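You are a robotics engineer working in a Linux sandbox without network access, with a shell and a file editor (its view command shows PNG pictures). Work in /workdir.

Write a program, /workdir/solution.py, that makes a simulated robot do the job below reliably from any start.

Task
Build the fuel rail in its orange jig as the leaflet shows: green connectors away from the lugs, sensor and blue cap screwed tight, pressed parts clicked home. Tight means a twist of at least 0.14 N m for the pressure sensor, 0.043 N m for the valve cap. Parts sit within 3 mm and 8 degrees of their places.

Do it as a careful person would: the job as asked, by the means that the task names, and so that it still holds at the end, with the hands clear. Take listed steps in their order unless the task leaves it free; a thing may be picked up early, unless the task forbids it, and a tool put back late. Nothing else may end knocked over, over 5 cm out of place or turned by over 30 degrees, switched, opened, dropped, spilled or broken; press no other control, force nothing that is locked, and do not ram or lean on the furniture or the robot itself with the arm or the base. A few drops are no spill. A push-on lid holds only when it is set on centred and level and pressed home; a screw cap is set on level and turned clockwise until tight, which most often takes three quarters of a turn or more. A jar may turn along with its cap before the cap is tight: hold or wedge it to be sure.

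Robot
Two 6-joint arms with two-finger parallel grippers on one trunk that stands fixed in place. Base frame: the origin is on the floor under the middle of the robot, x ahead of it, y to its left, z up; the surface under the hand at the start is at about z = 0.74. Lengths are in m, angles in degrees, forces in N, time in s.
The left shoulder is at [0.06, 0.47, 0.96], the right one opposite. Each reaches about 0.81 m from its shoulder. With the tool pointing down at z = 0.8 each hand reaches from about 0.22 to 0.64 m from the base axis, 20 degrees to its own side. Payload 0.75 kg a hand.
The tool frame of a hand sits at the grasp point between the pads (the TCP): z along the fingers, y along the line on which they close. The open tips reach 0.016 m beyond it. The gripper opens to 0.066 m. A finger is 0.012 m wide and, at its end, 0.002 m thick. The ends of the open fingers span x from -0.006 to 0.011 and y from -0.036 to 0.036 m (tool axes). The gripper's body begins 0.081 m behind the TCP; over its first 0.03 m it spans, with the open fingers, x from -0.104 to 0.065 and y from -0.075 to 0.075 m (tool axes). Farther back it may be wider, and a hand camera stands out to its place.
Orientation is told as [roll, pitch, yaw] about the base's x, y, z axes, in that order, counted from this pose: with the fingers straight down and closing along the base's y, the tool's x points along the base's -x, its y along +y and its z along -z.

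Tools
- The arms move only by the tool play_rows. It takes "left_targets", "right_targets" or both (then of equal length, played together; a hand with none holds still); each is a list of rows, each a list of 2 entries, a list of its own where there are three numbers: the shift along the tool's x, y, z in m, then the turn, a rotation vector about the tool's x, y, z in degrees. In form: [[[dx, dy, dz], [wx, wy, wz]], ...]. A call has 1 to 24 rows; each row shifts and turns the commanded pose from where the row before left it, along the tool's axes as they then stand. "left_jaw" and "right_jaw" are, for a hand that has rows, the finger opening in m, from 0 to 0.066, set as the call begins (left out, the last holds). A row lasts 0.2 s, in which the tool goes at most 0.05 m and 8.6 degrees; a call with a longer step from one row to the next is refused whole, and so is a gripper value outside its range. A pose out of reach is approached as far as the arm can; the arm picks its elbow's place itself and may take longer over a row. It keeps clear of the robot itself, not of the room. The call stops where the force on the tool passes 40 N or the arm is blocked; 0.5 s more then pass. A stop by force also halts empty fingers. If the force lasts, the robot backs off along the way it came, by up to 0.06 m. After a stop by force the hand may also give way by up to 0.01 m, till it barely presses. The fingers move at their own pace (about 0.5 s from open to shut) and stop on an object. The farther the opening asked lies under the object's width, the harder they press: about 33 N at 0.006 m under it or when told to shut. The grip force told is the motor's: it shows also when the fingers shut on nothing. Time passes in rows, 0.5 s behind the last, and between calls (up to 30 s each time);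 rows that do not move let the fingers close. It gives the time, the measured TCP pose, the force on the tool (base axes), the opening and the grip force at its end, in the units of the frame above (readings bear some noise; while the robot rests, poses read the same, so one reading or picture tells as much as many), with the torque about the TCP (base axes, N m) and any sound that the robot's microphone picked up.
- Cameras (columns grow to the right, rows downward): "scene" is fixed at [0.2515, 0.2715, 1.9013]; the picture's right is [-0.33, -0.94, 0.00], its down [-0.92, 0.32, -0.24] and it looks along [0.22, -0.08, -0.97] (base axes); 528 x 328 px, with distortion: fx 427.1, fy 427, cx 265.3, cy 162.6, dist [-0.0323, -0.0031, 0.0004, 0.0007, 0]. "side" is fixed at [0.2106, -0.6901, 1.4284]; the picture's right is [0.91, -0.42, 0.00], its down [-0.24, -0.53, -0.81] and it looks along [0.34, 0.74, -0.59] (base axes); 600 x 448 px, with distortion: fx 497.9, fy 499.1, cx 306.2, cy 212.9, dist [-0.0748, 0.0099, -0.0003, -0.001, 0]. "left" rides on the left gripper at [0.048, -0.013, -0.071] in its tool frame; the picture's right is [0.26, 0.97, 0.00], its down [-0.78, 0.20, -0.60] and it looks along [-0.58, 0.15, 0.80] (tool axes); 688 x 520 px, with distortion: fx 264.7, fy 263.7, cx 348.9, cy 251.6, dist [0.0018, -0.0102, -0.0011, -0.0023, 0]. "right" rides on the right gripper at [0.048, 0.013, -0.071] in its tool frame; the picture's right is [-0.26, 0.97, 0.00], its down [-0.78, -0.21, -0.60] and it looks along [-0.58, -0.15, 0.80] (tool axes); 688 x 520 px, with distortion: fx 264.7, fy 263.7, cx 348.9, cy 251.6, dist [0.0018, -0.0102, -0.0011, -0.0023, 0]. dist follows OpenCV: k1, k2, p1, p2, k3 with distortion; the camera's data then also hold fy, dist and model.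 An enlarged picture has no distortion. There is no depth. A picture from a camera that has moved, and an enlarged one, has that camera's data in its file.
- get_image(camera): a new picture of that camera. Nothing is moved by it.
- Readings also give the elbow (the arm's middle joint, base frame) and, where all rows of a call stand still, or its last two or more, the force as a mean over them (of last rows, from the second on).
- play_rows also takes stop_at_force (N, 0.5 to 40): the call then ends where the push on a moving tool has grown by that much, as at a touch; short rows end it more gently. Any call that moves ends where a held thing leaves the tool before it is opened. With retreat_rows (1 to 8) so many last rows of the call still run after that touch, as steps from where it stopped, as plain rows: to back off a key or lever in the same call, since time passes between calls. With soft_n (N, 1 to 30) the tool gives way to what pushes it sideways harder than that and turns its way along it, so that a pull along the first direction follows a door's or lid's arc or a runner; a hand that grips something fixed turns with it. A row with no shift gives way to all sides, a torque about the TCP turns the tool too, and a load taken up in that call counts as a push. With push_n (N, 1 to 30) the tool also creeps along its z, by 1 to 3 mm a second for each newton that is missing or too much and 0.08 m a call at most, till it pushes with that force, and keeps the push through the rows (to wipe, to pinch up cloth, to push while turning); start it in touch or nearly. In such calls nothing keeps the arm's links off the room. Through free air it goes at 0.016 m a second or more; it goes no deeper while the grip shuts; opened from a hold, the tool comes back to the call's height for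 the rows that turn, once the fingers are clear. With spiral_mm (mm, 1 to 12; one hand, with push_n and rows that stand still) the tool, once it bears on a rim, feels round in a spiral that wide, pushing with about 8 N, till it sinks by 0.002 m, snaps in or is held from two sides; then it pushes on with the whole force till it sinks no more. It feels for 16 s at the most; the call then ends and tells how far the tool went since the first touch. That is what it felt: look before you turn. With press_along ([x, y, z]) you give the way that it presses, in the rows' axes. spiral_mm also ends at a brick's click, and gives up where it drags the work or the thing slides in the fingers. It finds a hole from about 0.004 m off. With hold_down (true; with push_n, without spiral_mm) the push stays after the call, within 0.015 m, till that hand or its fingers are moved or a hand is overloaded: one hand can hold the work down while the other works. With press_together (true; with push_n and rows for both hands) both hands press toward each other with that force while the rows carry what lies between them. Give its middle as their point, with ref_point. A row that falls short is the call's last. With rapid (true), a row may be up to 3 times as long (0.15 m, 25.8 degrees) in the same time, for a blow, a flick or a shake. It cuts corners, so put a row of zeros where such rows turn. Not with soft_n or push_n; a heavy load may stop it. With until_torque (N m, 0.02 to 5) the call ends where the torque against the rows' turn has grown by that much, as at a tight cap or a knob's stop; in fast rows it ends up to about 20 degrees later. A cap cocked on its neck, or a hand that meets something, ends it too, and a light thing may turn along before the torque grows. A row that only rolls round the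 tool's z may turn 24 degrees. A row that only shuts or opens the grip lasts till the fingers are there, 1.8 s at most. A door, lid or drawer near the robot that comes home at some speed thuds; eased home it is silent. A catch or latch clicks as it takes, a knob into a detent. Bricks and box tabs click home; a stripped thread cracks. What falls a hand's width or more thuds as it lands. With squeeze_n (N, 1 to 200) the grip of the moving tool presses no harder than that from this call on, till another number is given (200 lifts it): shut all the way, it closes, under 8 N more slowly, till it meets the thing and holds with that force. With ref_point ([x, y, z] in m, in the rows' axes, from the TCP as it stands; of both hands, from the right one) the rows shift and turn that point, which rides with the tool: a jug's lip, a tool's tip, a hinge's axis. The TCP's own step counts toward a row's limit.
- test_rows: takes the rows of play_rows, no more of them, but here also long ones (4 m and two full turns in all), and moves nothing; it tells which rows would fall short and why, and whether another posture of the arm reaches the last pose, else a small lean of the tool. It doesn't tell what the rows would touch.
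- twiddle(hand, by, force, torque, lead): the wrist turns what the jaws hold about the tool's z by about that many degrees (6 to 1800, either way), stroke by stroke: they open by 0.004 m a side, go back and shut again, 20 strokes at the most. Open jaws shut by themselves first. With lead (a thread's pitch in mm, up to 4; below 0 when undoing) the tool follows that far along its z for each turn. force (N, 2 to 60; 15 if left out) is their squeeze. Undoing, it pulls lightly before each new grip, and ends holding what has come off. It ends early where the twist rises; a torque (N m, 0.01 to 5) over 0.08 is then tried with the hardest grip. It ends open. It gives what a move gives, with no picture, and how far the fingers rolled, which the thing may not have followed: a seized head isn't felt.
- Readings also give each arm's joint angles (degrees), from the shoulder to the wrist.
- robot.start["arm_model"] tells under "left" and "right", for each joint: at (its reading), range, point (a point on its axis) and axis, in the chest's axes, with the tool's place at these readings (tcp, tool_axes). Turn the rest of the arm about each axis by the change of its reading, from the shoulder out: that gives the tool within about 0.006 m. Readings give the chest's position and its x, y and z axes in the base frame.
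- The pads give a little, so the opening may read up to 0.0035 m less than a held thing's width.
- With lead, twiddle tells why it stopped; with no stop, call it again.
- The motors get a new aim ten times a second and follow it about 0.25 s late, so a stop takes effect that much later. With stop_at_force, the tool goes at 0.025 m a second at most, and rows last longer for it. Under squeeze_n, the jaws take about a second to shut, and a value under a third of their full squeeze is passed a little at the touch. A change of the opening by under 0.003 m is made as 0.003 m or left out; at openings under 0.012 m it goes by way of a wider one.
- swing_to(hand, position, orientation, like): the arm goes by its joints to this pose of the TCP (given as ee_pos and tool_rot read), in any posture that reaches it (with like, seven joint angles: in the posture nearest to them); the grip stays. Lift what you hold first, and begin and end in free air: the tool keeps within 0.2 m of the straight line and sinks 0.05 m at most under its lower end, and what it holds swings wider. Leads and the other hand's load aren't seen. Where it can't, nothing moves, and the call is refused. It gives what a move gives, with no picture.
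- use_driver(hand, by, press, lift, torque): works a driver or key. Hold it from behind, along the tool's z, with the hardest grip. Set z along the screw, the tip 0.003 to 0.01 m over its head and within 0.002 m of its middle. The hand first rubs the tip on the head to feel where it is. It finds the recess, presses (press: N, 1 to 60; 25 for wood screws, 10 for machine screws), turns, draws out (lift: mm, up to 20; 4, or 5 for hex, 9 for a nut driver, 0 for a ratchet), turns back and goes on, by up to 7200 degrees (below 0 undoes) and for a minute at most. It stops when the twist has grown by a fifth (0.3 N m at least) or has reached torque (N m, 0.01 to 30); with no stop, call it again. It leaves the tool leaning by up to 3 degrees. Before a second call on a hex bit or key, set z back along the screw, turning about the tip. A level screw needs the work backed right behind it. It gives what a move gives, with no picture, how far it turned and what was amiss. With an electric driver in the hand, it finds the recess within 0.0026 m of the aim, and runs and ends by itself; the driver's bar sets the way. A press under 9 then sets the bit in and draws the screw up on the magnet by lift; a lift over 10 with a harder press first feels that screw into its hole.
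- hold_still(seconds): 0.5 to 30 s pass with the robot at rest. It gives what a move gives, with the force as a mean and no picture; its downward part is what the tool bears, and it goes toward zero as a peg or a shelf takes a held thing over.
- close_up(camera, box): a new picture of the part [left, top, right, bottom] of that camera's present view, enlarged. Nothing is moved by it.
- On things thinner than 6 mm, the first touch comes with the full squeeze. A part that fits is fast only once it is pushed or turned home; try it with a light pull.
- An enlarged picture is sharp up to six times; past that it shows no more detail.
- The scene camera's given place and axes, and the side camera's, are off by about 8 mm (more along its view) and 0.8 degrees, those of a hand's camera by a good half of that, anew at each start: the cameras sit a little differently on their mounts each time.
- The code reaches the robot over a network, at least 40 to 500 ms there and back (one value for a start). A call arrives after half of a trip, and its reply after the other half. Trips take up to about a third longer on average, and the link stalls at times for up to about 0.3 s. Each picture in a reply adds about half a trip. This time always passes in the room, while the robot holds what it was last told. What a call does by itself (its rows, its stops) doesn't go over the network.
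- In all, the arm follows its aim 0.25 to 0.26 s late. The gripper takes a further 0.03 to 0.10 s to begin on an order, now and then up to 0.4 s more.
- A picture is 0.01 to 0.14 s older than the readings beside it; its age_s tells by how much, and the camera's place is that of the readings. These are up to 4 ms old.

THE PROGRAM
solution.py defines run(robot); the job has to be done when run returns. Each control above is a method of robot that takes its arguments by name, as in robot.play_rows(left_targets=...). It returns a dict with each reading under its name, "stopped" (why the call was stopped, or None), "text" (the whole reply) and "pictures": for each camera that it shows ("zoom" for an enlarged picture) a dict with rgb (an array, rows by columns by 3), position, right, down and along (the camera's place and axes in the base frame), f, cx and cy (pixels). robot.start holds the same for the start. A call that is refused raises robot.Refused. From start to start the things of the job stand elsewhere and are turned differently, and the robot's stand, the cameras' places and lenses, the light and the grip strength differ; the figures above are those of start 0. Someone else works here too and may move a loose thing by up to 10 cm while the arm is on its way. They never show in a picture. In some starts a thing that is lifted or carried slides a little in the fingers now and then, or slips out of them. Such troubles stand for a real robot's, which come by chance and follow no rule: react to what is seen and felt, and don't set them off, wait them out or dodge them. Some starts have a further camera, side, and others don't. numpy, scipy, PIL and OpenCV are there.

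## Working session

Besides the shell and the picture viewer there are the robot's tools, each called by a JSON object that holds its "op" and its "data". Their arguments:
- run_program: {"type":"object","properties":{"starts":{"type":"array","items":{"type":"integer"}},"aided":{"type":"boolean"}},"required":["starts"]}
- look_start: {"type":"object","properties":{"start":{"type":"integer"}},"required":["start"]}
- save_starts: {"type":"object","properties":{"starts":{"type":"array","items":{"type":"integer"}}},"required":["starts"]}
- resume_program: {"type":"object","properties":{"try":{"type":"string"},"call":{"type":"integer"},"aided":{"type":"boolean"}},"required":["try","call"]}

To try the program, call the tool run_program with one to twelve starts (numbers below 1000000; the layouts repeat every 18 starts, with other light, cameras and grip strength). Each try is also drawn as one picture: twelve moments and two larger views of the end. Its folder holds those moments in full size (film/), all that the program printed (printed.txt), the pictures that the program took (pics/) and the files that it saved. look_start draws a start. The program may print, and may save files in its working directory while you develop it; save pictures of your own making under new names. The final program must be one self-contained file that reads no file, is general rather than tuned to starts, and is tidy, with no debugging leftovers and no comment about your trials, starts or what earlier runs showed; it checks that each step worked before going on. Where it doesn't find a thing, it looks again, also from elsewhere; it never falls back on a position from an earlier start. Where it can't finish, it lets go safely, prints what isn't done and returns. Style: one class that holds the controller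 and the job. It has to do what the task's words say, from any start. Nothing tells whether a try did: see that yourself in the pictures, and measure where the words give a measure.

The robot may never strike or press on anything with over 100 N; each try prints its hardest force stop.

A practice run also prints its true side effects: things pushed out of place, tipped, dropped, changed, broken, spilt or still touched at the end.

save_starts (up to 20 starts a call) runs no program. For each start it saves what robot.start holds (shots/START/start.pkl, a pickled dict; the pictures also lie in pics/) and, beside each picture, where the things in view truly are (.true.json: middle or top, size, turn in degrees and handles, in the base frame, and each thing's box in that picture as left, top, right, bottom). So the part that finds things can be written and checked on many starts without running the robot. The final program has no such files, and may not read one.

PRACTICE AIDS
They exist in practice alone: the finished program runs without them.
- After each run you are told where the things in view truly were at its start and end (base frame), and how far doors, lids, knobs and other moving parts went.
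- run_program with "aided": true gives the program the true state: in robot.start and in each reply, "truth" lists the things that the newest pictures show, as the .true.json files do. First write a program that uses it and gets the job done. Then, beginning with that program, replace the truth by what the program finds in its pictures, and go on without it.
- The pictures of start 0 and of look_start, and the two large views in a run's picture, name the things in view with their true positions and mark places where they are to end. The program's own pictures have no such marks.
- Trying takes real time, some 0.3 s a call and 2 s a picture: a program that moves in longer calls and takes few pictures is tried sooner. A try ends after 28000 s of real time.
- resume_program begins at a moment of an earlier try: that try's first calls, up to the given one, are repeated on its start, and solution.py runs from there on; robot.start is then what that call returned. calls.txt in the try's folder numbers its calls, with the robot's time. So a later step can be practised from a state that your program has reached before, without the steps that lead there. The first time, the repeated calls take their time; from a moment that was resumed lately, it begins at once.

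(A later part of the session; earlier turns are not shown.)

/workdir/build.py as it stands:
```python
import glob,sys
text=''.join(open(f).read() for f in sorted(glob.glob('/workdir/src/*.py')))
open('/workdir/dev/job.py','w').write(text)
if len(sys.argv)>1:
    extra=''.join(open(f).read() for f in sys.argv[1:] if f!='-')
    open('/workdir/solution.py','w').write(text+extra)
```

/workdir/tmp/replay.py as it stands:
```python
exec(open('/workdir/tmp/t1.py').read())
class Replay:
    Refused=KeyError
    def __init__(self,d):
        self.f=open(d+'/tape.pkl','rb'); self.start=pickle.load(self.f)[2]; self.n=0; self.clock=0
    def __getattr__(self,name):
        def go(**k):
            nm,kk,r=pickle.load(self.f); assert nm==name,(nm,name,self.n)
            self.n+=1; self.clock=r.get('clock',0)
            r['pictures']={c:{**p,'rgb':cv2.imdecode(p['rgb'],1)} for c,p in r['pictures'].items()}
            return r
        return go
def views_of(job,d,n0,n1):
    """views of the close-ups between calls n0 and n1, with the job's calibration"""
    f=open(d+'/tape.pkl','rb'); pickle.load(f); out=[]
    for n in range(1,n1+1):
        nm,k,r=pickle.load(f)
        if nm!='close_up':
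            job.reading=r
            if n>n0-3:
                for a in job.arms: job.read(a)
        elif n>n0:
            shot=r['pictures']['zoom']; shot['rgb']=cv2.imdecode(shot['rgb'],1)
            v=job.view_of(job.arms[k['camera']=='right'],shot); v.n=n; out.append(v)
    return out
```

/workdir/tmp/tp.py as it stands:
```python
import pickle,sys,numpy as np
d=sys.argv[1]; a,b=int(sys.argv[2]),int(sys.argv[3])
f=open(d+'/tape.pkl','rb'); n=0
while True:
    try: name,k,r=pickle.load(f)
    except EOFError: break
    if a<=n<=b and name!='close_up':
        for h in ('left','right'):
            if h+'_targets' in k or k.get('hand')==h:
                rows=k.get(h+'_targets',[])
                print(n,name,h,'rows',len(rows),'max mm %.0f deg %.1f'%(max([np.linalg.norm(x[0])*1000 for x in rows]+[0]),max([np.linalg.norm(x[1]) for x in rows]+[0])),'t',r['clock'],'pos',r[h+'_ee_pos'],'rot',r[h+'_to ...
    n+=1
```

```bash
cd /workdir && cat src/c_vision.py
```

```text
# ---------------------------------------------------------------- seeing

PAINT_HUES = np.array([0, 0, 0, 40, 29, 60, 83, 75, 174, 238]) * DEG
PAINT_DEPTHS = np.array([1, 1, 1, 0.98, 1.25, 1.16, 1.3, 0.78, 0.75, 0.76])


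def project(view, points):
    """Pixels of points that are given in the camera's frame."""
    return points[..., :2] / np.maximum(points[..., 2:], 2.0) * view.focal + view.centre


def rays(view, pixels):
    """The directions in the world that these pixels look along."""
    flat = (np.asarray(pixels) - view.centre) / view.focal
    return np.concatenate([flat, np.ones_like(flat[..., :1])], -1) @ view.pose[:3, :3].T


def on_level(view, pixels, height):
    """Where these pixels' rays meet a level."""
    way, eye = rays(view, pixels), view.pose[:3, 3]
    return eye + way * ((height - eye[2]) / np.minimum(way[..., 2:], -1e-3))


def fill(image, pixels, value):
    corners = cv2.convexHull(np.clip(pixels * 8, -1e6, 1e6).round().astype(np.int32))
    cv2.fillConvexPoly(image, corners, value, shift=3)


def in_sight(view, points):
    """The pixels of points given in the camera's frame, and whether these are in the picture and past the fingers."""
    pixels = project(view, points)
    whole = np.clip(pixels.round(), 0, np.array(view.masked.shape[::-1]) - 1).astype(int)
    return pixels, (points[..., 2] > 20) & (view.masked[whole[..., 1], whole[..., 0]] == 0)


def tones_of(rgb, grey):
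    """Log brightness and two log colour ratios, all zero for the table's grey."""
    logs = cv2.log(cv2.GaussianBlur(rgb.astype(np.float32), (0, 0), 0.8) * np.float32(128 / grey) + 8)
    mix = np.float32([[1 / 3, 1 / 3, 1 / 3, -np.log(136)], [1, -1, 0, 0], [0.5, 0.5, -1, 0]])
    return cv2.transform(logs, mix)


def likeness(tones, paint, width=12 * DEG):
    """How well tones agree with a paint, from 0 to 1."""
    light, a, b = np.moveaxis(tones, -1, 0)
    depth = np.hypot(a, b) + 1e-6
    agreement = (a * np.cos(PAINT_HUES[paint]) + b * np.sin(PAINT_HUES[paint])) / depth
    coloured = np.exp((agreement - 1) / width ** 2) * np.clip(depth / PAINT_DEPTHS[paint] / 0.3 - 1, 0, 1)
    plain = np.clip((0.5 - depth) / 0.2, 0, 1)
    return np.where(paint > BLACK, coloured, np.where(paint == BLACK, plain * np.clip(-light / 0.3 - 0.7, 0, 1), plain))


def edges(view, shape, pose, blockers=()):
    """The edges of a drawing that the picture can show, where the (drawing, pose) blockers let it."""
    to_camera = inverse(view.pose) @ pose
    eye = inverse(to_camera)[:3, 3]
    rows = outline(shape, eye)
    rows = rows[in_sight(view, carried(to_camera, rows[:, :3]))[1]]
    rows = rows[~hidden(shape, rows[:, :3] + 0.25 * rows[:, 9:12], eye)]
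    for other, other_pose in blockers:
        to_other = inverse(other_pose) @ pose
        points, other_eye = carried(to_other, rows[:, :3] + 0.8 * unit(eye - rows[:, :3])), carried(to_other, eye)
        near = np.linalg.norm(np.cross(other.middle - other_eye, unit(points - other_eye)), axis=1) < other.radius
        if near.any():
            near[near] = hidden(other, points[near], other_eye)
            rows = rows[~near]
    return rows


def trace(view, rows, pose):
    """Pixels of edge rows, the way across each, and how fast it moves that way with the drawing's pose."""
    to_camera = inverse(view.pose) @ pose
    rotation, points = to_camera[:3, :3], carried(to_camera, rows[:, :3])
    pixels = project(view, points)
    along = unit(project(view, points + 0.05 * rows[:, 3:6] @ rotation.T) - pixels)
    across = along[:, ::-1] * [1, -1]
    way = ((project(view, points + 0.05 * rows[:, 6:9] @ rotation.T) - pixels) * across).sum(1)
    across *= np.where(way < 0, -1, 1)[:, None]
    pull = np.c_[across, -(across * points[:, :2]).sum(1) / points[:, 2]] * (view.focal / points[:, 2:]) @ rotation
    return pixels, across, np.c_[pull, np.cross(rows[:, :3], pull)]


def misses(view, rows, pixels, across, width):
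    """How far the picture's edge lies from each drawn one, and how sure it is that there is one."""
    steps = np.arange(-int(3 * width) - 5, int(3 * width) + 6)
    profile = 0
    for aside in (-2, 0, 2):
        at = pixels[:, None] + across[:, None] * steps[:, None] + aside * across[:, None, ::-1] * [1, -1]
        profile = profile + cv2.remap(view.tones, at.astype(np.float32), None, cv2.INTER_LINEAR,
                                      borderMode=cv2.BORDER_REPLICATE) / 3
    tints = np.exp(profile[..., :1] * 0.5) * profile * [0, 0.7, 0.7] + np.exp(profile[..., :1] * 0.5) * [2, 0, 0]
    slope = np.linalg.norm(tints[:, 2:] - tints[:, :-2], axis=2)[:, 1:-1] / 2
    before, here, after = slope[:, :-2], slope[:, 1:-1], slope[:, 2:]
    peak = (here >= before) & (here > after)
    offsets = steps[3:-3] + np.where(peak, 0.5 * (before - after) / np.minimum(before - 2 * here + after, -1e-9), 0)
    inner, outer = rows[:, 12:13].astype(int), rows[:, 13:14].astype(int)
    beyond = np.where(outer == BACKDROP, 1 - 0.8 * (inner > BLACK) * likeness(profile[:, 6:], inner),
                      0.1 + 0.9 * likeness(profile[:, 6:], outer))
    darker = np.where((inner == BLACK) & (outer == BACKDROP) & (profile[:, :-6, 0] > profile[:, 6:, 0]), 0.3, 1)
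    strength = peak * here ** 2 / (here ** 2 + 0.018 ** 2) * (0.1 + 0.9 * likeness(profile[:, :-6], inner))
    weights = strength * beyond * darker * np.exp(-0.5 * (offsets / width) ** 2)
    total = weights.sum(1)
    return (weights * offsets).sum(1) / (total + 1e-9), total / (total + 0.15)


def refine(views, shape, pose, doubt, widths=(3, 2, 1.5, 1, 1), blockers=(), expected=None):
    """Moves a drawing onto its edges in the views; `doubt` is the covariance of the expected pose at its middle."""
    expected = pose if expected is None else expected
    to_middle = adjoint(shift(*-shape.middle))
    belief = to_middle.T @ np.linalg.inv(doubt) @ to_middle
    seen, evidence, support = [], np.zeros((6, 6)), [np.zeros(1)]
    for k, width in enumerate(widths):
        if k % 3 == 0:
            seen = [(view, edges(view, shape, pose, blockers)) for view in views]
            seen = [(view, rows) for view, rows in seen if len(rows) > 5]
        evidence, pull, support = np.zeros((6, 6)), belief @ difference(pose, expected), [np.zeros(1)]
        for view, rows in seen:
            pixels, across, slopes = trace(view, rows, pose)
            offsets, sure = misses(view, rows, pixels, across, width)
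            weighted = slopes.T * sure / (2 * width) ** 2
            evidence += weighted @ slopes
            pull += weighted @ offsets
            support.append(sure[rows[:, 12] != rows[:, 13]])
        pose = pose @ nudge(np.linalg.solve(evidence + belief, pull))
    support, stray = np.concatenate(support), difference(pose, expected)
    return Record(pose=pose, score=support.mean(), count=len(support), evidence=evidence,
                  stray=np.sqrt(stray @ belief @ stray))


def edge_distances(tones):
    """For eight directions, each pixel's distance to the nearest edge that is crossed in that direction."""
    gx, gy = cv2.Sobel(tones, -1, 1, 0), cv2.Sobel(tones, -1, 0, 1)
    best = ((gx * gx + gy * gy) * np.float32([1, 0.4, 0.4])).argmax(2)[..., None]
    gx, gy = np.take_along_axis(gx, best, 2)[..., 0], np.take_along_axis(gy, best, 2)[..., 0]
    lines = cv2.Canny((gx * 1000).astype(np.int16), (gy * 1000).astype(np.int16), 110, 180, L2gradient=True) > 0
    direction = np.arctan2(gy, gx) * 8 / np.pi
    return np.float16([np.minimum(cv2.distanceTransform(np.uint8(~(lines & (abs((direction - k + 4) % 8 - 4) < 0.9))),
                                                        cv2.DIST_L2, 3), 99) for k in range(8)])


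def direction_bins(across):
    return np.round(np.arctan2(across[:, 1], across[:, 0]) * 8 / np.pi).astype(int) % 8


def search(view, shape, pose, doubt, rng, blockers=()):
    """Finds a drawing that may lie many pixels off, by breeding the poses whose outline comes nearest to edges."""
    rows = edges(view, shape, pose, blockers)
    rows = rows[rows[:, 12] != rows[:, 13]]
    rows = rows[::max(1, len(rows) // 150)]
    if len(rows) < 20:
        return pose
    if not hasattr(view, 'distances'):
        view.distances = edge_distances(view.tones)
    pixels, across, _ = trace(view, rows, pose)
    root = adjoint(shift(*shape.middle)) @ np.linalg.cholesky(doubt)
    slopes = np.stack([project(view, carried(inverse(view.pose) @ pose @ nudge(1e-3 * step), rows[:, :3])) - pixels
                       for step in root.T]) * 1e3
    reach = max(np.sqrt((slopes ** 2).sum((0, 2)).mean()), 4.0)
    bins, last = direction_bins(across), np.array(view.masked.shape[::-1]) - 1
    trials = rng.normal(size=(2000, 6))
    for cap in np.geomspace(min(reach, 25), 3, 3 + int(2 * np.log2(reach / 3))):
        at = np.clip(pixels + np.tensordot(trials, slopes, 1) + 0.5, 0, last).astype(int)
        cost = np.minimum(view.distances[bins, at[..., 1], at[..., 0]], cap).mean(1) / cap
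        best = trials[np.argsort(cost + 0.002 * (trials ** 2).sum(1))[:40]]
        trials = np.vstack([best, best[rng.integers(0, 20, 500)] +
                            0.6 * rng.multivariate_normal(np.zeros(6), np.cov(best.T), 500)])
    return pose @ nudge(root @ trials[0])


def plan_view(view, image, height, corner, size, cell):
    """A picture redrawn from above as if all of it lay at one height, and which cells it shows."""
    x, y = np.meshgrid(corner[0] + cell * np.arange(size[0]), corner[1] + cell * np.arange(size[1]))
    points = carried(inverse(view.pose), np.stack([x, y, np.full(x.shape, height)], -1))
    pixels, shown = in_sight(view, points)
    return cv2.remap(image, pixels.astype(np.float32), None, cv2.INTER_LINEAR), shown


def jig_guess(view):
    """The level pose at which the jig's blocks best cover what is orange in the picture, and how well."""
    cell, half = 4.0, 56
    corner = view.pose[:2, 3] - 640
    orange = np.float32(likeness(view.tones, ORANGE, 9 * DEG))
    orange, shown = plan_view(view, orange, 22.0, corner, (320, 320), cell)
    orange = cv2.GaussianBlur(np.float32(orange * shown), (0, 0), 1.5)
    best = Record(score=0.0, pose=None)
    for yaw in np.arange(0, 360, 4) * DEG:
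        pattern = np.zeros((2 * half + 1, 2 * half + 1), np.float32)
        for box in ORANGE_BLOCKS + [(190, 200, -14, 14), (-200, -190, -14, 14)]:
            fill(pattern, carried(turn('z', yaw), block(*box, 0, 1))[:, :2] / cell + half, 1.0)
        _, score, _, at = cv2.minMaxLoc(cv2.matchTemplate(orange, pattern / pattern.sum(), cv2.TM_CCORR))
        if score > best.score:
            best = Record(score=score, pose=shift(*(corner + (np.array(at) + half) * cell)) @ turn('z', yaw))
    return best


def silhouette(view, things, lowest=-np.inf):
    """The pixels that (drawing, pose) things cover, leaving out their pieces below some height."""
    covered = np.zeros(view.masked.shape, np.uint8)
    for shape, pose in things:
        to_camera = inverse(view.pose) @ pose
        for hull in shape.hulls:
            corners = carried(to_camera, hull)
            if hull[:, 2].max() > lowest and corners[:, 2].min() > 5:
                fill(covered, project(view, corners), 1)
    return covered


def square(size):
    return np.ones((size, size), np.uint8)


def disc(radius):
    return cv2.getStructuringElement(cv2.MORPH_ELLIPSE, (2 * radius + 1,) * 2)


def pixel_sizes(view, pixels):
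    """How wide these pixels are where they show the table."""
    sight = carried(inverse(view.pose), on_level(view, pixels, 10.0))
    return np.minimum(sight[..., 2] / view.focal * np.sqrt(unit(sight)[..., 2]), 2.0)


def patches(view, paint, things):
    """Middles and areas of the patches of a paint that known things don't explain; bare metal shows by its edges."""
    known = silhouette(view, things) | view.masked
    if paint not in (BRASS, GREEN, BLUE):
        known |= silhouette(view, [(FIXTURE, np.eye(4))], 12)
    size = np.median(pixel_sizes(view, np.argwhere(np.ones((9, 9))) * PICTURE / 8))
    if paint == METAL:
        known = cv2.dilate(known, square(9))
        for pixel in trace(view, edges(view, FIXTURE, np.eye(4)), np.eye(4))[0]:
            cv2.circle(known, pixel.round().astype(int), int(6 / size), 1, -1)
        lines, doubled = np.float32((view.distances == 0) & (known == 0)), np.arange(8) * np.pi / 4
        weights = np.float32([np.ones(8), np.cos(doubled), np.sin(doubled)])
        total, cos, sin = [cv2.GaussianBlur(layer, (0, 0), 11 / size) for layer in np.tensordot(weights, lines, 1)]
        rounded = (total - np.hypot(cos, sin)) / size
        peaks = (rounded == cv2.dilate(rounded, square(int(30 / size)))) & (rounded > 0.03)
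        return [(at[::-1], 2000 * rounded[tuple(at)]) for at in np.argwhere(peaks)]
    marked = np.uint8((likeness(view.tones, paint, 9 * DEG) > 0.5) & (cv2.dilate(known, square(3)) == 0))
    marked = cv2.morphologyEx(marked, cv2.MORPH_CLOSE, square(3))
    marked = cv2.morphologyEx(marked, cv2.MORPH_OPEN, disc(int(4.5 / size) if paint == BLACK else 1))
    _, _, stats, middles = cv2.connectedComponentsWithStats(marked)
    return list(zip(middles[1:], stats[1:, cv2.CC_STAT_AREA] * pixel_sizes(view, middles[1:]) ** 2))


def resting_turns(kind):
    """The turns in which a part of this kind may be found."""
    step = min(30.0, 500 / DRAWINGS[kind].radius)
    return [turn('z', yaw * DEG) @ turn('y', tilt * DEG) @ turn('z', spin * DEG) for tilt, spin in MARKS[kind][3]
            for yaw in (np.arange(0, 360, step) if tilt % 180 or kind == 'rail' else [0])]


def slide(view, shape, pose, reach):
    """Shifts a drawing across the picture to where its outline is nearest to edges; gives the misfit too."""
    depth = carried(inverse(view.pose) @ pose, shape.middle)[2]
    rows = edges(view, shape, pose)
    rows = rows[rows[:, 12] != rows[:, 13]]
    rows = rows[::max(1, len(rows) // 100)]
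    if len(rows) < 15:
        return 1.0, pose
    pixels, across, _ = trace(view, rows, pose)
    scale, steps = view.focal / depth, np.arange(-reach, reach + 0.1, 1.0)
    offsets = np.stack(np.meshgrid(steps, steps), -1).reshape(-1, 2)
    at = np.clip(pixels + scale * offsets[:, None] + 0.5, 0, np.array(view.masked.shape[::-1]) - 1).astype(int)
    misfit = np.minimum(view.distances[direction_bins(across), at[..., 1], at[..., 0]] / (2.5 * scale), 1).mean(1)
    middle = carried(pose, shape.middle)
    moved = on_level(view, project(view, carried(inverse(view.pose), middle)) + scale * offsets[misfit.argmin()],
                     middle[2])
    return misfit.min(), shift(*(moved - middle)) @ pose


def agreement(views, shape, pose, blockers):
    """The share of a drawing's outline that the views bear out, and how many whole views of it they amount to."""
    shares, weights = [0.0], [1e-6]
    for view in views:
        rows = edges(view, shape, pose, blockers)
        rows = rows[rows[:, 12] != rows[:, 13]]
        if len(rows) > 10:
            pixels, across, _ = trace(view, rows, pose)
            column, row = pixels.round().astype(int).T
            near = np.clip(2.5 - view.distances[direction_bins(across), row, column], 0, 1)
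            shares.append((misses(view, rows, pixels, across, 1.0)[1] * (0.3 + 0.7 * near)).mean())
            weights.append(showing(view, shape, pose))
    return np.average(shares, weights=weights), sum(weights)


def showing(view, shape, pose):
    """How much of a drawing is in a view."""
    return in_sight(view, carried(inverse(view.pose) @ pose, shape.corners))[1].mean()
```

```bash
cd /workdir && python3 build.py && ls -d runs/03[678]_* && (timeout 560 python3 tmp/bench.py 0 2 9 11 16 2>&1 | tail -20)
```

```text
runs/036_start0
runs/036_start1
runs/036_start2
runs/036_start3
runs/036_start4
runs/036_start5
runs/037_start10
runs/037_start11
runs/037_start6
runs/037_start7
runs/037_start8
runs/037_start9
runs/038_start12
runs/038_start13
runs/038_start14
runs/038_start15
runs/038_start16
runs/038_start17
0 42s missing [] odd [] {}
2 63s missing [] odd [] {'injector': [0.57, 0.61, 0.61, 0.56]}
9 37s missing [] odd [] {'injector': [0.71, 0.73, 0.57, 0.64]}
11 40s missing [] odd [] {}
16 55s missing [] odd [] {'injector': [0.68, 0.65, 0.61, 0.55]}
```

```bash
cd /workdir && grep -n -B6 -A4 "stopped" runs/052_start37/log.txt | cut -c1-260 | head -90
```

```text
5-#108 t=199 cpu=64 surveyed; missing [] rss 466 105
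6-#108 t=199 cpu=64 checkpoint survey
7-#108 t=199 cpu=64 STEP rail [0. 0.]
8-#108 t=199 cpu=76 take rail [-0.4 91.7  0. ] tilt 0
9-#110 t=235 cpu=76   follow rail f0110_1.jpg merit 0.73 [-0.5 -0.7  0.1] [ 0.1 -0.1  0. ]
10-#113 t=241 cpu=77   close_on right w 22.0 end 0 lean 35 open 21.6 [0.3 1.6] q [35. 53. 66. -0. 26. -3.]
11:   #115 play_rows: stopped in row 6 (right hand): the held thing left the tool; the commanded pose is now the measured one
12-#116 t=246 cpu=77   relieved [42.1 53.3 52.3 -1.  40.2 -3. ] load 10.74
13-#118 t=249 cpu=77 LOST rail
14-#118 t=249 cpu=77 survey [-88.3   75.51   0.  ] 253.53627566944652
15-#139 t=284 cpu=78 views 12
--
148-#589 t=1277 cpu=163   inspect (array([-0.1, -0. ,  0.4]), array([ 0.2, -1.4]))
149-#589 t=1277 cpu=163 checkpoint injector DONE
150-#589 t=1277 cpu=163 STEP injector [-46.5   0. ]
151-#589 t=1277 cpu=166 take injector [-467.6  148.5    7.2] tilt 74
152-#591 t=1284 cpu=166   follow injector f0591_53.jpg merit 0.75 [-0.5 -0.3 -0.2] [-1.8  1.5  1.6]
153-#596 t=1293 cpu=166   close_on left w 16.7 end 1 lean -70 open 15.5 [ 0.5 -1.7] q [ 7. 62. 45.  8. 69.  9.]
154:   #597 play_rows: stopped in row 6 (left hand): the held thing left the tool; the commanded pose is now the measured one
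155-#600 t=1299 cpu=166 LOST injector
156-#600 t=1299 cpu=166 survey [-457.35  110.47    0.  ] 101.72942260897123
157-#606 t=1305 cpu=166 views 4
158-#606 t=1305 cpu=168 surveyed; missing [] rss 466 143
--
227-#789 t=1650 cpu=191 STEP ring [-46.5   0. ]
228-#789 t=1650 cpu=193 take ring [-107.2 -158.6   -0.1] tilt 0
229-#793 t=1665 cpu=194   follow ring f0793_83.jpg merit 0.81 [-0.8 -0.3  0.1] [0.  0.1 0.1]
230-#796 t=1672 cpu=194   close_on right w 21.0 end 0 lean 10 open 18.9 [ 0.7 -0.1] q [ 58.  50.  70.   3.  52. -22.]
231-#799 t=1677 cpu=194   follow ring f0799_84.jpg merit 0.76 [-0.2  0.4 -0.7] [-0.1  0.6 -0. ]
232-#799 t=1677 cpu=194   follow injector f0799_85.jpg merit 0.78 [-0.2 -0.4  0. ] [ 0.  -0.2  0.1]
233:   #801 play_rows: stopped in row 4 (right hand): the force on the tool passed its limit at 40 N (the readings are from after the stop); the commanded pose is now the measured one
234:   #807 play_rows: stopped in row 3 (right hand): the force on the tool passed its limit at 40 N (the readings are from after the stop); the commanded pose is now the measured one
235:   #810 play_rows: stopped in row 3 (right hand): the force on the tool passed its limit at 40 N (the readings are from after the stop); the commanded pose is now the measured one
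236-#815 t=1699 cpu=194   push right at [ 0.5 -0.1 24.9] 3:17.3 3:15.6 3:15.4 5:17.4 7:10.0 7:8.5 7:8.5 no click [ 0.4 -0.1  9.9] open 19.9 q [43. 56. 35. -1. 81. -4.]
237-#818 t=1702 cpu=195   follow injector f0818_86.jpg merit 0.64 [ 0.3 -0.5  0. ] [-0.  -0.2 -0. ]
238-#818 t=1702 cpu=195   follow ring f0818_87.jpg merit 0.78 [-0.2 -0.  -8.2] [-0.1  0.2 31.3]
239-#818 t=1702 cpu=195   inspect (array([-0.3, -0. ,  0.3]), array([0.2, 0. ]))
240-#818 t=1702 cpu=195 checkpoint ring DONE
241-#818 t=1702 cpu=195 STEP ring [46.5  0. ]
242-#818 t=1702 cpu=197 take ring [-375.   -31.3    0.4] tilt 0
243:   #819 play_rows: stopped in row 3 (right hand): the force on the tool passed its limit at 40 N (the readings are from after the stop); the commanded pose is now the measured one
244-#823 t=1716 cpu=198   follow ring f0823_88.jpg merit 0.80 [-0.3 -0.1 -0. ] [ 0.  -0.  -0.1]
245-#826 t=1722 cpu=198   close_on left w 21.0 end 0 lean 0 open 20.4 [-0.7 -1.9] q [ 24.  39.  93.   2.  49. -23.]
246-#829 t=1735 cpu=205   follow ring f0829_89.jpg merit 0.75 [-0.1  0.3 -0.6] [-0.8 -0.7  0.1]
247-#833 t=1742 cpu=205 put down True [-107.1 -203.1   -0.2]
```

```bash
cd /workdir && grep -n -B4 -A3 "stopped" runs/052_start33/log.txt | cut -c1-260 | head -80
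```

```text
58-#225 t=462 cpu=121   follow valve cap f0225_20.jpg merit 0.78 [ 0.   0.  -0.2] [-0.1  0.  -0. ]
59-#225 t=462 cpu=121   follow rail f0225_21.jpg merit 0.75 [-1.  -0.4  0.3] [0.1 0.1 0. ]
60-#234 t=473 cpu=121   push left at [-0.5 -0.2  9.1] 3:6.8 3:5.0 3:3.8 3:3.7 5:3.5 7:3.5 no click [0.2 0.4 3.7] open 13.2 q [27. 31. 93.  7. 57.  1.]
61-#234 t=473 cpu=121   range [  60. -120.]
62:   #276 play_rows: stopped in row 24 (left hand): the held thing left the tool; the commanded pose is now the measured one
63:   #282 play_rows: stopped in row 24 (left hand): the held thing left the tool; the commanded pose is now the measured one
64:   #288 play_rows: stopped in row 24 (left hand): the held thing left the tool; the commanded pose is now the measured one
65:   #294 play_rows: stopped in row 24 (left hand): the held thing left the tool; the commanded pose is now the measured one
66-#295 t=633 cpu=122   screw False 0.05 0.06 -0.00 0.06 0.04 0.03 0.08 0.04 0.10 0.27 -0.04 0.02 -0.01 -0.04 [-4.7  6.9  3.2]
67-#299 t=636 cpu=122   follow rail f0299_22.jpg merit 0.81 [ 0.4 -0.2  0.3] [0.  0.  0.1]
68-#299 t=636 cpu=122   follow valve cap f0299_23.jpg merit 0.78 [-0.4  0.2 -2.7] [-0.2 -0.3  0.1]
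--
81-#344 t=734 cpu=127 take sensor [293.1 -91.7  15.4] tilt 99
82-#347 t=747 cpu=128   follow sensor f0347_27.jpg merit 0.65 [-0.2  0.2  0.1] [ 0.3  0.1 -0.2]
83-#350 t=752 cpu=128   close_on right w 27.7 end 1 lean 100 open 26.4 [-1.  -1.5] q [ 48.  38.  93.  -0.  46. -15.]
84-#351 t=754 cpu=128 meeting cost 2.5 fitting 0.5
85:   #352 play_rows: stopped in row 5 (right hand): the held thing left the tool; the commanded pose is now the measured one
86-#353 t=757 cpu=128 handed [False, True] [23.2, 0.0]
87-#355 t=760 cpu=128 LOST sensor
88-#355 t=760 cpu=128 survey [171.64 -62.97   0.  ] 83.65459786172659
--
273-#838 t=1708 cpu=214   follow ring f0838_102.jpg merit 0.80 [-0.9  0.3  0.1] [0.1 0.  0. ]
274-#841 t=1713 cpu=215   close_on left w 21.0 end 0 lean 20 open 18.4 [-1.   0.9] q [-10.  61.  50.   4.  50.  10.]
275-#844 t=1720 cpu=215   follow ring f0844_103.jpg merit 0.60 [ 0.8  1.4 -2.1] [-0.1 -1.6  1. ]
276-#844 t=1720 cpu=215   follow injector f0844_104.jpg merit 0.79 [-0.7 -0.4 -0. ] [ 0.1  0.1 -1.5]
277:   #854 play_rows: stopped in row 3 (left hand): the held thing left the tool; the commanded pose is now the measured one
278:   #856 play_rows: stopped in row 3 (left hand): the held thing left the tool; the commanded pose is now the measured one
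279-#858 t=1738 cpu=215   push left at [ 0.6 -0.6 23.4] 3:22.5 5:18.7 5:16.4 5:14.3 5:13.9 7:8.3 7:3.1 7:-1.5 7:-12.2 no click [ -4.2  -3.3 -12. ] open 15.6 q [48. 43. 66.  4. 54.  7.]
280-#861 t=1741 cpu=215   follow injector f0861_105.jpg merit 0.77 [-0.5 -0.3  0.1] [-0.2  0.2 -1.5]
281-#861 t=1741 cpu=216   follow ring f0861_106.jpg merit 0.78 [0.2 0.2 0. ] [ 0.1 -0.   0.8]
```

```bash
cd /workdir && sed -n 56,80p runs/052_start33/log.txt | cut -c1-260; python3 tmp/tp.py runs/052_start33 258 284 | cut -c1-220; sed -n 277,290p runs/052_start33/log.txt | cut -c1-260;  python3 tmp/tp.py runs/052_start33 845 858 | cut -c1-220
```

```text
#219 t=451 cpu=120   follow valve cap f0219_19.jpg merit 0.80 [-0.8  0.5  0. ] [ 0. -0.  0.]
#222 t=456 cpu=120   close_on left w 14.3 end 0 lean 0 open 13.2 [-1.1  1.4] q [ 57.  50.  68.   6.  62. -27.]
#225 t=462 cpu=121   follow valve cap f0225_20.jpg merit 0.78 [ 0.   0.  -0.2] [-0.1  0.  -0. ]
#225 t=462 cpu=121   follow rail f0225_21.jpg merit 0.75 [-1.  -0.4  0.3] [0.1 0.1 0. ]
#234 t=473 cpu=121   push left at [-0.5 -0.2  9.1] 3:6.8 3:5.0 3:3.8 3:3.7 5:3.5 7:3.5 no click [0.2 0.4 3.7] open 13.2 q [27. 31. 93.  7. 57.  1.]
#234 t=473 cpu=121   range [  60. -120.]
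   #276 play_rows: stopped in row 24 (left hand): the held thing left the tool; the commanded pose is now the measured one
   #282 play_rows: stopped in row 24 (left hand): the held thing left the tool; the commanded pose is now the measured one
   #288 play_rows: stopped in row 24 (left hand): the held thing left the tool; the commanded pose is now the measured one
   #294 play_rows: stopped in row 24 (left hand): the held thing left the tool; the commanded pose is now the measured one
#295 t=633 cpu=122   screw False 0.05 0.06 -0.00 0.06 0.04 0.03 0.08 0.04 0.10 0.27 -0.04 0.02 -0.01 -0.04 [-4.7  6.9  3.2]
#299 t=636 cpu=122   follow rail f0299_22.jpg merit 0.81 [ 0.4 -0.2  0.3] [0.  0.  0.1]
#299 t=636 cpu=122   follow valve cap f0299_23.jpg merit 0.78 [-0.4  0.2 -2.7] [-0.2 -0.3  0.1]
#299 t=636 cpu=122   inspect (array([-0.3,  0.2,  0.7]), array([0.3, 0. ]))
#299 t=636 cpu=122 take valve cap [-93.3   0.2  55.1] tilt 0
#301 t=641 cpu=123   follow valve cap f0301_24.jpg merit 0.81 [ 0.5 -0.7 -0. ] [0. 0. 0.]
#304 t=646 cpu=123   close_on left w 14.3 end 0 lean 0 open 13.6 [0.3 0.5] q [ 27.  32.  92.   7.  57. -29.]
#308 t=651 cpu=123   push left at [0.  0.  0.5] 3:0.3 5:0.3 7:0.1 no click [-0.1  0.2  0.3] open 13.6 q [ 27.  32.  92.   7.  57. -28.]
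#308 t=651 cpu=123   range [120. -60.]
#340 t=731 cpu=123   screw True 0.15 -0.03 0.09 0.04 0.15 0.14 0.06 0.19 0.21 [-1.2  2.1  1.4]
#344 t=734 cpu=124   follow rail f0344_25.jpg merit 0.77 [ 0.2 -0.5  0.3] [ 0.  -0.1  0.1]
#344 t=734 cpu=124   follow valve cap f0344_26.jpg merit 0.80 [-0.1  0.   0.1] [-0.1 -0.1 -0. ]
#344 t=734 cpu=124   inspect (array([-0.1, -0. ,  0.1]), array([0.1, 0. ]))
#344 t=734 cpu=124 checkpoint valve cap DONE
#344 t=734 cpu=124 STEP sensor [0. 0.]
258 play_rows left rows 15 max mm 13 deg 7.9 t 531.2 pos [0.4531, 0.2453, 0.8187] rot [-5.5, -2.0, -52.7] w 0.0232 ff 0.1 F [-13.7, 6.4, 2.6]  
259 play_rows left rows 14 max mm 8 deg 7.5 t 534.6 pos [0.4586, 0.2476, 0.8216] rot [-3.2, 4.4, 37.2] w 0.0232 ff 0.1 F [10.1, -4.9, -0.2]  
260 play_rows left rows 1 max mm 0 deg 0.0 t 535.6 pos [0.4581, 0.2478, 0.8215] rot [-3.1, 4.5, 37.2] w 0.0128 ff 32.9 F [0.1, 0.4, 0.3]  
261 play_rows left rows 24 max mm 11 deg 7.7 t 541.1 pos [0.4516, 0.2442, 0.8207] rot [2.1, -4.6, -142.6] w 0.0128 ff 33.3 F [11.3, -6.4, -4.1]  
262 swing_to left rows 0 max mm 0 deg 0.0 t 541.9 pos [0.4516, 0.2442, 0.8207] rot [2.1, -4.6, -142.6] w 0.0128 ff 32.8 F [0.7, -0.2, -0.7]  
263 play_rows left rows 15 max mm 11 deg 7.9 t 545.8 pos [0.4547, 0.2449, 0.818] rot [-5.4, -2.1, -52.5] w 0.0232 ff 0.0 F [-10.3, 5.9, 1.9]  
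264 play_rows left rows 14 max mm 8 deg 7.5 t 549.2 pos [0.4579, 0.2472, 0.8217] rot [-3.2, 4.4, 37.1] w 0.0232 ff 0.0 F [6.9, -3.8, 0.4]  
265 play_rows left rows 1 max mm 0 deg 0.0 t 550.3 pos [0.4574, 0.2476, 0.8217] rot [-3.1, 4.5, 37.1] w 0.0128 ff 33.5 F [-2.3, 0.4, 0.1]  
266 play_rows left rows 24 max mm 8 deg 7.6 t 555.7 pos [0.4516, 0.2449, 0.8209] rot [2.3, -4.4, -142.3] w 0.0128 ff 33.4 F [14.2, -8.1, -5.3]  
267 swing_to left rows 0 max mm 0 deg 0.0 t 556.5 pos [0.4514, 0.2448, 0.8209] rot [2.3, -4.4, -142.5] w 0.0128 ff 32.9 F [0.3, -0.7, -0.1]  
268 play_rows left rows 15 max mm 9 deg 8.0 t 560.1 pos [0.4546, 0.2446, 0.8194] rot [-5.2, -2.1, -52.6] w 0.0232 ff 0.1 F [-14.6, 6.7, 2.1]  
269 play_rows left rows 14 max mm 8 deg 7.5 t 563.5 pos [0.4572, 0.2481, 0.8214] rot [-3.1, 4.6, 37.1] w 0.0232 ff 0.2 F [-4.3, 2.0, -0.8]  
270 play_rows left rows 1 max mm 0 deg 0.0 t 564.6 pos [0.4571, 0.2479, 0.8215] rot [-3.1, 4.7, 37.1] w 0.0128 ff 33.0 F [0.1, 0.3, -0.6]  
271 play_rows left rows 24 max mm 8 deg 7.9 t 570.0 pos [0.4532, 0.2454, 0.8213] rot [2.5, -4.4, -141.6] w 0.0136 ff 33.4 F [10.1, -5.7, -7.5]  
272 swing_to left rows 0 max mm 0 deg 0.0 t 570.8 pos [0.4531, 0.2453, 0.8212] rot [2.5, -4.4, -142.0] w 0.0136 ff 33.0 F [1.0, -0.3, -2.3]  
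273 play_rows left rows 15 max mm 12 deg 7.6 t 574.5 pos [0.4538, 0.2449, 0.8197] rot [-5.3, -2.3, -52.5] w 0.0232 ff 0.1 F [-8.5, 3.4, 2.8]  
274 play_rows left rows 14 max mm 8 deg 7.5 t 577.9 pos [0.458, 0.247, 0.8216] rot [-3.2, 4.5, 37.2] w 0.0232 ff 0.1 F [-2.9, 2.2, -0.3]  
275 play_rows left rows 1 max mm 0 deg 0.0 t 578.9 pos [0.4577, 0.2474, 0.8216] rot [-3.0, 4.5, 37.2] w 0.0136 ff 33.3 F [-5.3, 3.0, 0.2]  
276 play_rows left rows 24 max mm 11 deg 7.7 t 584.8 pos [0.4571, 0.2517, 0.8237] rot [2.4, -3.6, -142.4] w 0.0 ff 23.0 F [-4.3, 2.4, -1.2] stopped in row 24 (left hand): the held thing left the tool; the commanded pose 
277 swing_to left rows 0 max mm 0 deg 0.0 t 585.6 pos [0.4572, 0.2517, 0.8238] rot [2.4, -3.6, -142.3] w 0.0 ff 23.5 F [0.4, -0.2, -2.5]  
278 swing_to left rows 0 max mm 0 deg 0.0 t 586.4 pos [0.4572, 0.2517, 0.8239] rot [2.4, -3.6, -142.3] w 0.0 ff 23.1 F [-0.3, 1.2, -2.3]  
279 play_rows left rows 15 max mm 18 deg 7.9 t 590.4 pos [0.4539, 0.2457, 0.8198] rot [-5.4, -2.1, -52.3] w 0.0232 ff 0.0 F [-12.6, 6.0, 2.1]  
280 play_rows left rows 14 max mm 8 deg 7.5 t 593.8 pos [0.4575, 0.2473, 0.8203] rot [-3.2, 4.6, 37.1] w 0.0232 ff 0.0 F [11.3, -6.3, -1.0]  
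281 play_rows left rows 1 max mm 0 deg 0.0 t 594.8 pos [0.4574, 0.2474, 0.8203] rot [-3.2, 4.6, 37.1] w 0.0136 ff 32.7 F [0.0, 0.1, 0.2]  
282 play_rows left rows 24 max mm 8 deg 7.8 t 600.8 pos [0.4576, 0.2508, 0.8231] rot [2.3, -3.6, -142.3] w 0.0 ff 25.4 F [-4.7, 2.2, -0.4] stopped in row 24 (left hand): the held thing left the tool; the commanded pose i
283 swing_to left rows 0 max mm 0 deg 0.0 t 601.6 pos [0.4576, 0.2509, 0.8232] rot [2.3, -3.6, -142.3] w 0.0 ff 25.9 F [-0.7, -0.2, -1.7]  
284 swing_to left rows 0 max mm 0 deg 0.0 t 602.4 pos [0.4577, 0.2508, 0.8233] rot [2.3, -3.6, -142.2] w 0.0 ff 26.0 F [-0.6, -0.6, -1.5]  
   #854 play_rows: stopped in row 3 (left hand): the held thing left the tool; the commanded pose is now the measured one
   #856 play_rows: stopped in row 3 (left hand): the held thing left the tool; the commanded pose is now the measured one
#858 t=1738 cpu=215   push left at [ 0.6 -0.6 23.4] 3:22.5 5:18.7 5:16.4 5:14.3 5:13.9 7:8.3 7:3.1 7:-1.5 7:-12.2 no click [ -4.2  -3.3 -12. ] open 15.6 q [48. 43. 66.  4. 54.  7.]
#861 t=1741 cpu=215   follow injector f0861_105.jpg merit 0.77 [-0.5 -0.3  0.1] [-0.2  0.2 -1.5]
#861 t=1741 cpu=216   follow ring f0861_106.jpg merit 0.78 [0.2 0.2 0. ] [ 0.1 -0.   0.8]
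#861 t=1741 cpu=216   inspect (array([0.2, 0.2, 0. ]), array([ 0.1, -0. ]))
#861 t=1741 cpu=216 checkpoint ring DONE
#861 t=1741 cpu=216 STEP nozzle cap [-139.5    0. ]
#861 t=1741 cpu=220 take nozzle cap [-184.   139.7   -0.1] tilt 0
#863 t=1750 cpu=220   follow nozzle cap f0863_107.jpg merit 0.86 [-0.5  0.1  0. ] [0. 0. 0.]
#866 t=1755 cpu=220   close_on left w 14.8 end 0 lean 0 open 13.6 [-0.4  1.3] q [ 12.  55.  59.   7.  66. -29.]
#869 t=1761 cpu=221   follow nozzle cap f0869_108.jpg merit 0.82 [0.  0.2 0.7] [ 1.7 -1.2  0. ]
#869 t=1761 cpu=221   follow injector f0869_109.jpg merit 0.64 [-0.4 -0.3  0. ] [-0.  -0.   0.7]
#879 t=1773 cpu=221   push left at [-0.2 -0.6 14.6] 3:12.1 3:8.4 3:5.1 3:4.2 5:1.1 5:1.0 7:0.7 no click [0.5 0.6 0.8] open 13.6 q [ 22.  24.  93.   6.  66. -19.]
845 swing_to left rows 0 max mm 0 deg 0.0 t 1721.7 pos [0.4557, 0.0196, 0.8993] rot [-7.6, -19.1, -37.3] w 0.0192 ff 3.3 F [-2.8, 3.2, -3.0]  
846 play_rows left rows 6 max mm 14 deg 3.1 t 1723.5 pos [0.4523, 0.0195, 0.8916] rot [-6.2, -17.9, -38.8] w 0.0192 ff 3.5 F [-9.5, 8.9, -5.3]  
847 play_rows left rows 3 max mm 9 deg 0.7 t 1724.7 pos [0.4534, 0.0197, 0.8907] rot [-6.0, -18.2, -38.9] w 0.0192 ff 3.9 F [-2.4, 2.8, -1.7]  
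848 play_rows left rows 3 max mm 17 deg 1.6 t 1726.4 pos [0.4524, 0.0202, 0.887] rot [-6.2, -17.7, -38.8] w 0.0192 ff 3.0 F [-1.0, 1.5, 4.5]  
849 play_rows left rows 3 max mm 8 deg 1.2 t 1727.6 pos [0.4534, 0.0206, 0.8847] rot [-6.3, -17.9, -38.7] w 0.0192 ff 3.4 F [8.6, -10.2, 3.5]  
850 play_rows left rows 3 max mm 15 deg 1.2 t 1728.8 pos [0.4532, 0.0213, 0.8826] rot [-6.2, -17.8, -38.6] w 0.0208 ff 3.8 F [-0.1, 1.6, 5.2]  
851 play_rows left rows 3 max mm 2 deg 0.0 t 1730.0 pos [0.4532, 0.0213, 0.8822] rot [-6.2, -17.9, -38.6] w 0.0208 ff 3.5 F [2.8, -1.5, 8.6]  
852 play_rows left rows 3 max mm 4 deg 0.4 t 1731.2 pos [0.4529, 0.0218, 0.8766] rot [-6.1, -17.5, -38.6] w 0.0208 ff 3.0 F [-3.1, 5.7, 4.6]  
853 play_rows left rows 3 max mm 6 deg 0.1 t 1732.5 pos [0.4532, 0.0217, 0.8714] rot [-6.0, -17.4, -38.6] w 0.0208 ff 3.4 F [4.0, -3.8, 7.6]  
854 play_rows left rows 3 max mm 19 deg 2.3 t 1734.2 pos [0.4525, 0.0227, 0.8667] rot [-6.1, -17.4, -38.4] w 0.0192 ff 3.0 F [-6.6, 6.8, -1.1] stopped in row 3 (left hand): the held thing left the tool; the commanded pos
855 swing_to left rows 0 max mm 0 deg 0.0 t 1735.0 pos [0.4524, 0.0226, 0.8669] rot [-6.2, -17.4, -38.3] w 0.0192 ff 3.2 F [-3.4, 3.9, -3.1]  
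856 play_rows left rows 3 max mm 27 deg 2.2 t 1736.8 pos [0.4505, 0.0242, 0.8559] rot [-5.6, -17.0, -38.3] w 0.016 ff 3.5 F [-2.7, 2.4, -0.7] stopped in row 3 (left hand): the held thing left the tool; the commanded pose
857 swing_to left rows 0 max mm 0 deg 0.0 t 1737.6 pos [0.4501, 0.0245, 0.856] rot [-5.8, -16.8, -38.2] w 0.016 ff 3.2 F [-7.3, 8.5, -3.5]  
858 swing_to left rows 0 max mm 0 deg 0.0 t 1738.4 pos [0.4502, 0.0244, 0.8562] rot [-5.8, -16.8, -38.2] w 0.0156 ff 2.8 F [-5.7, 6.2, -3.0]  
```

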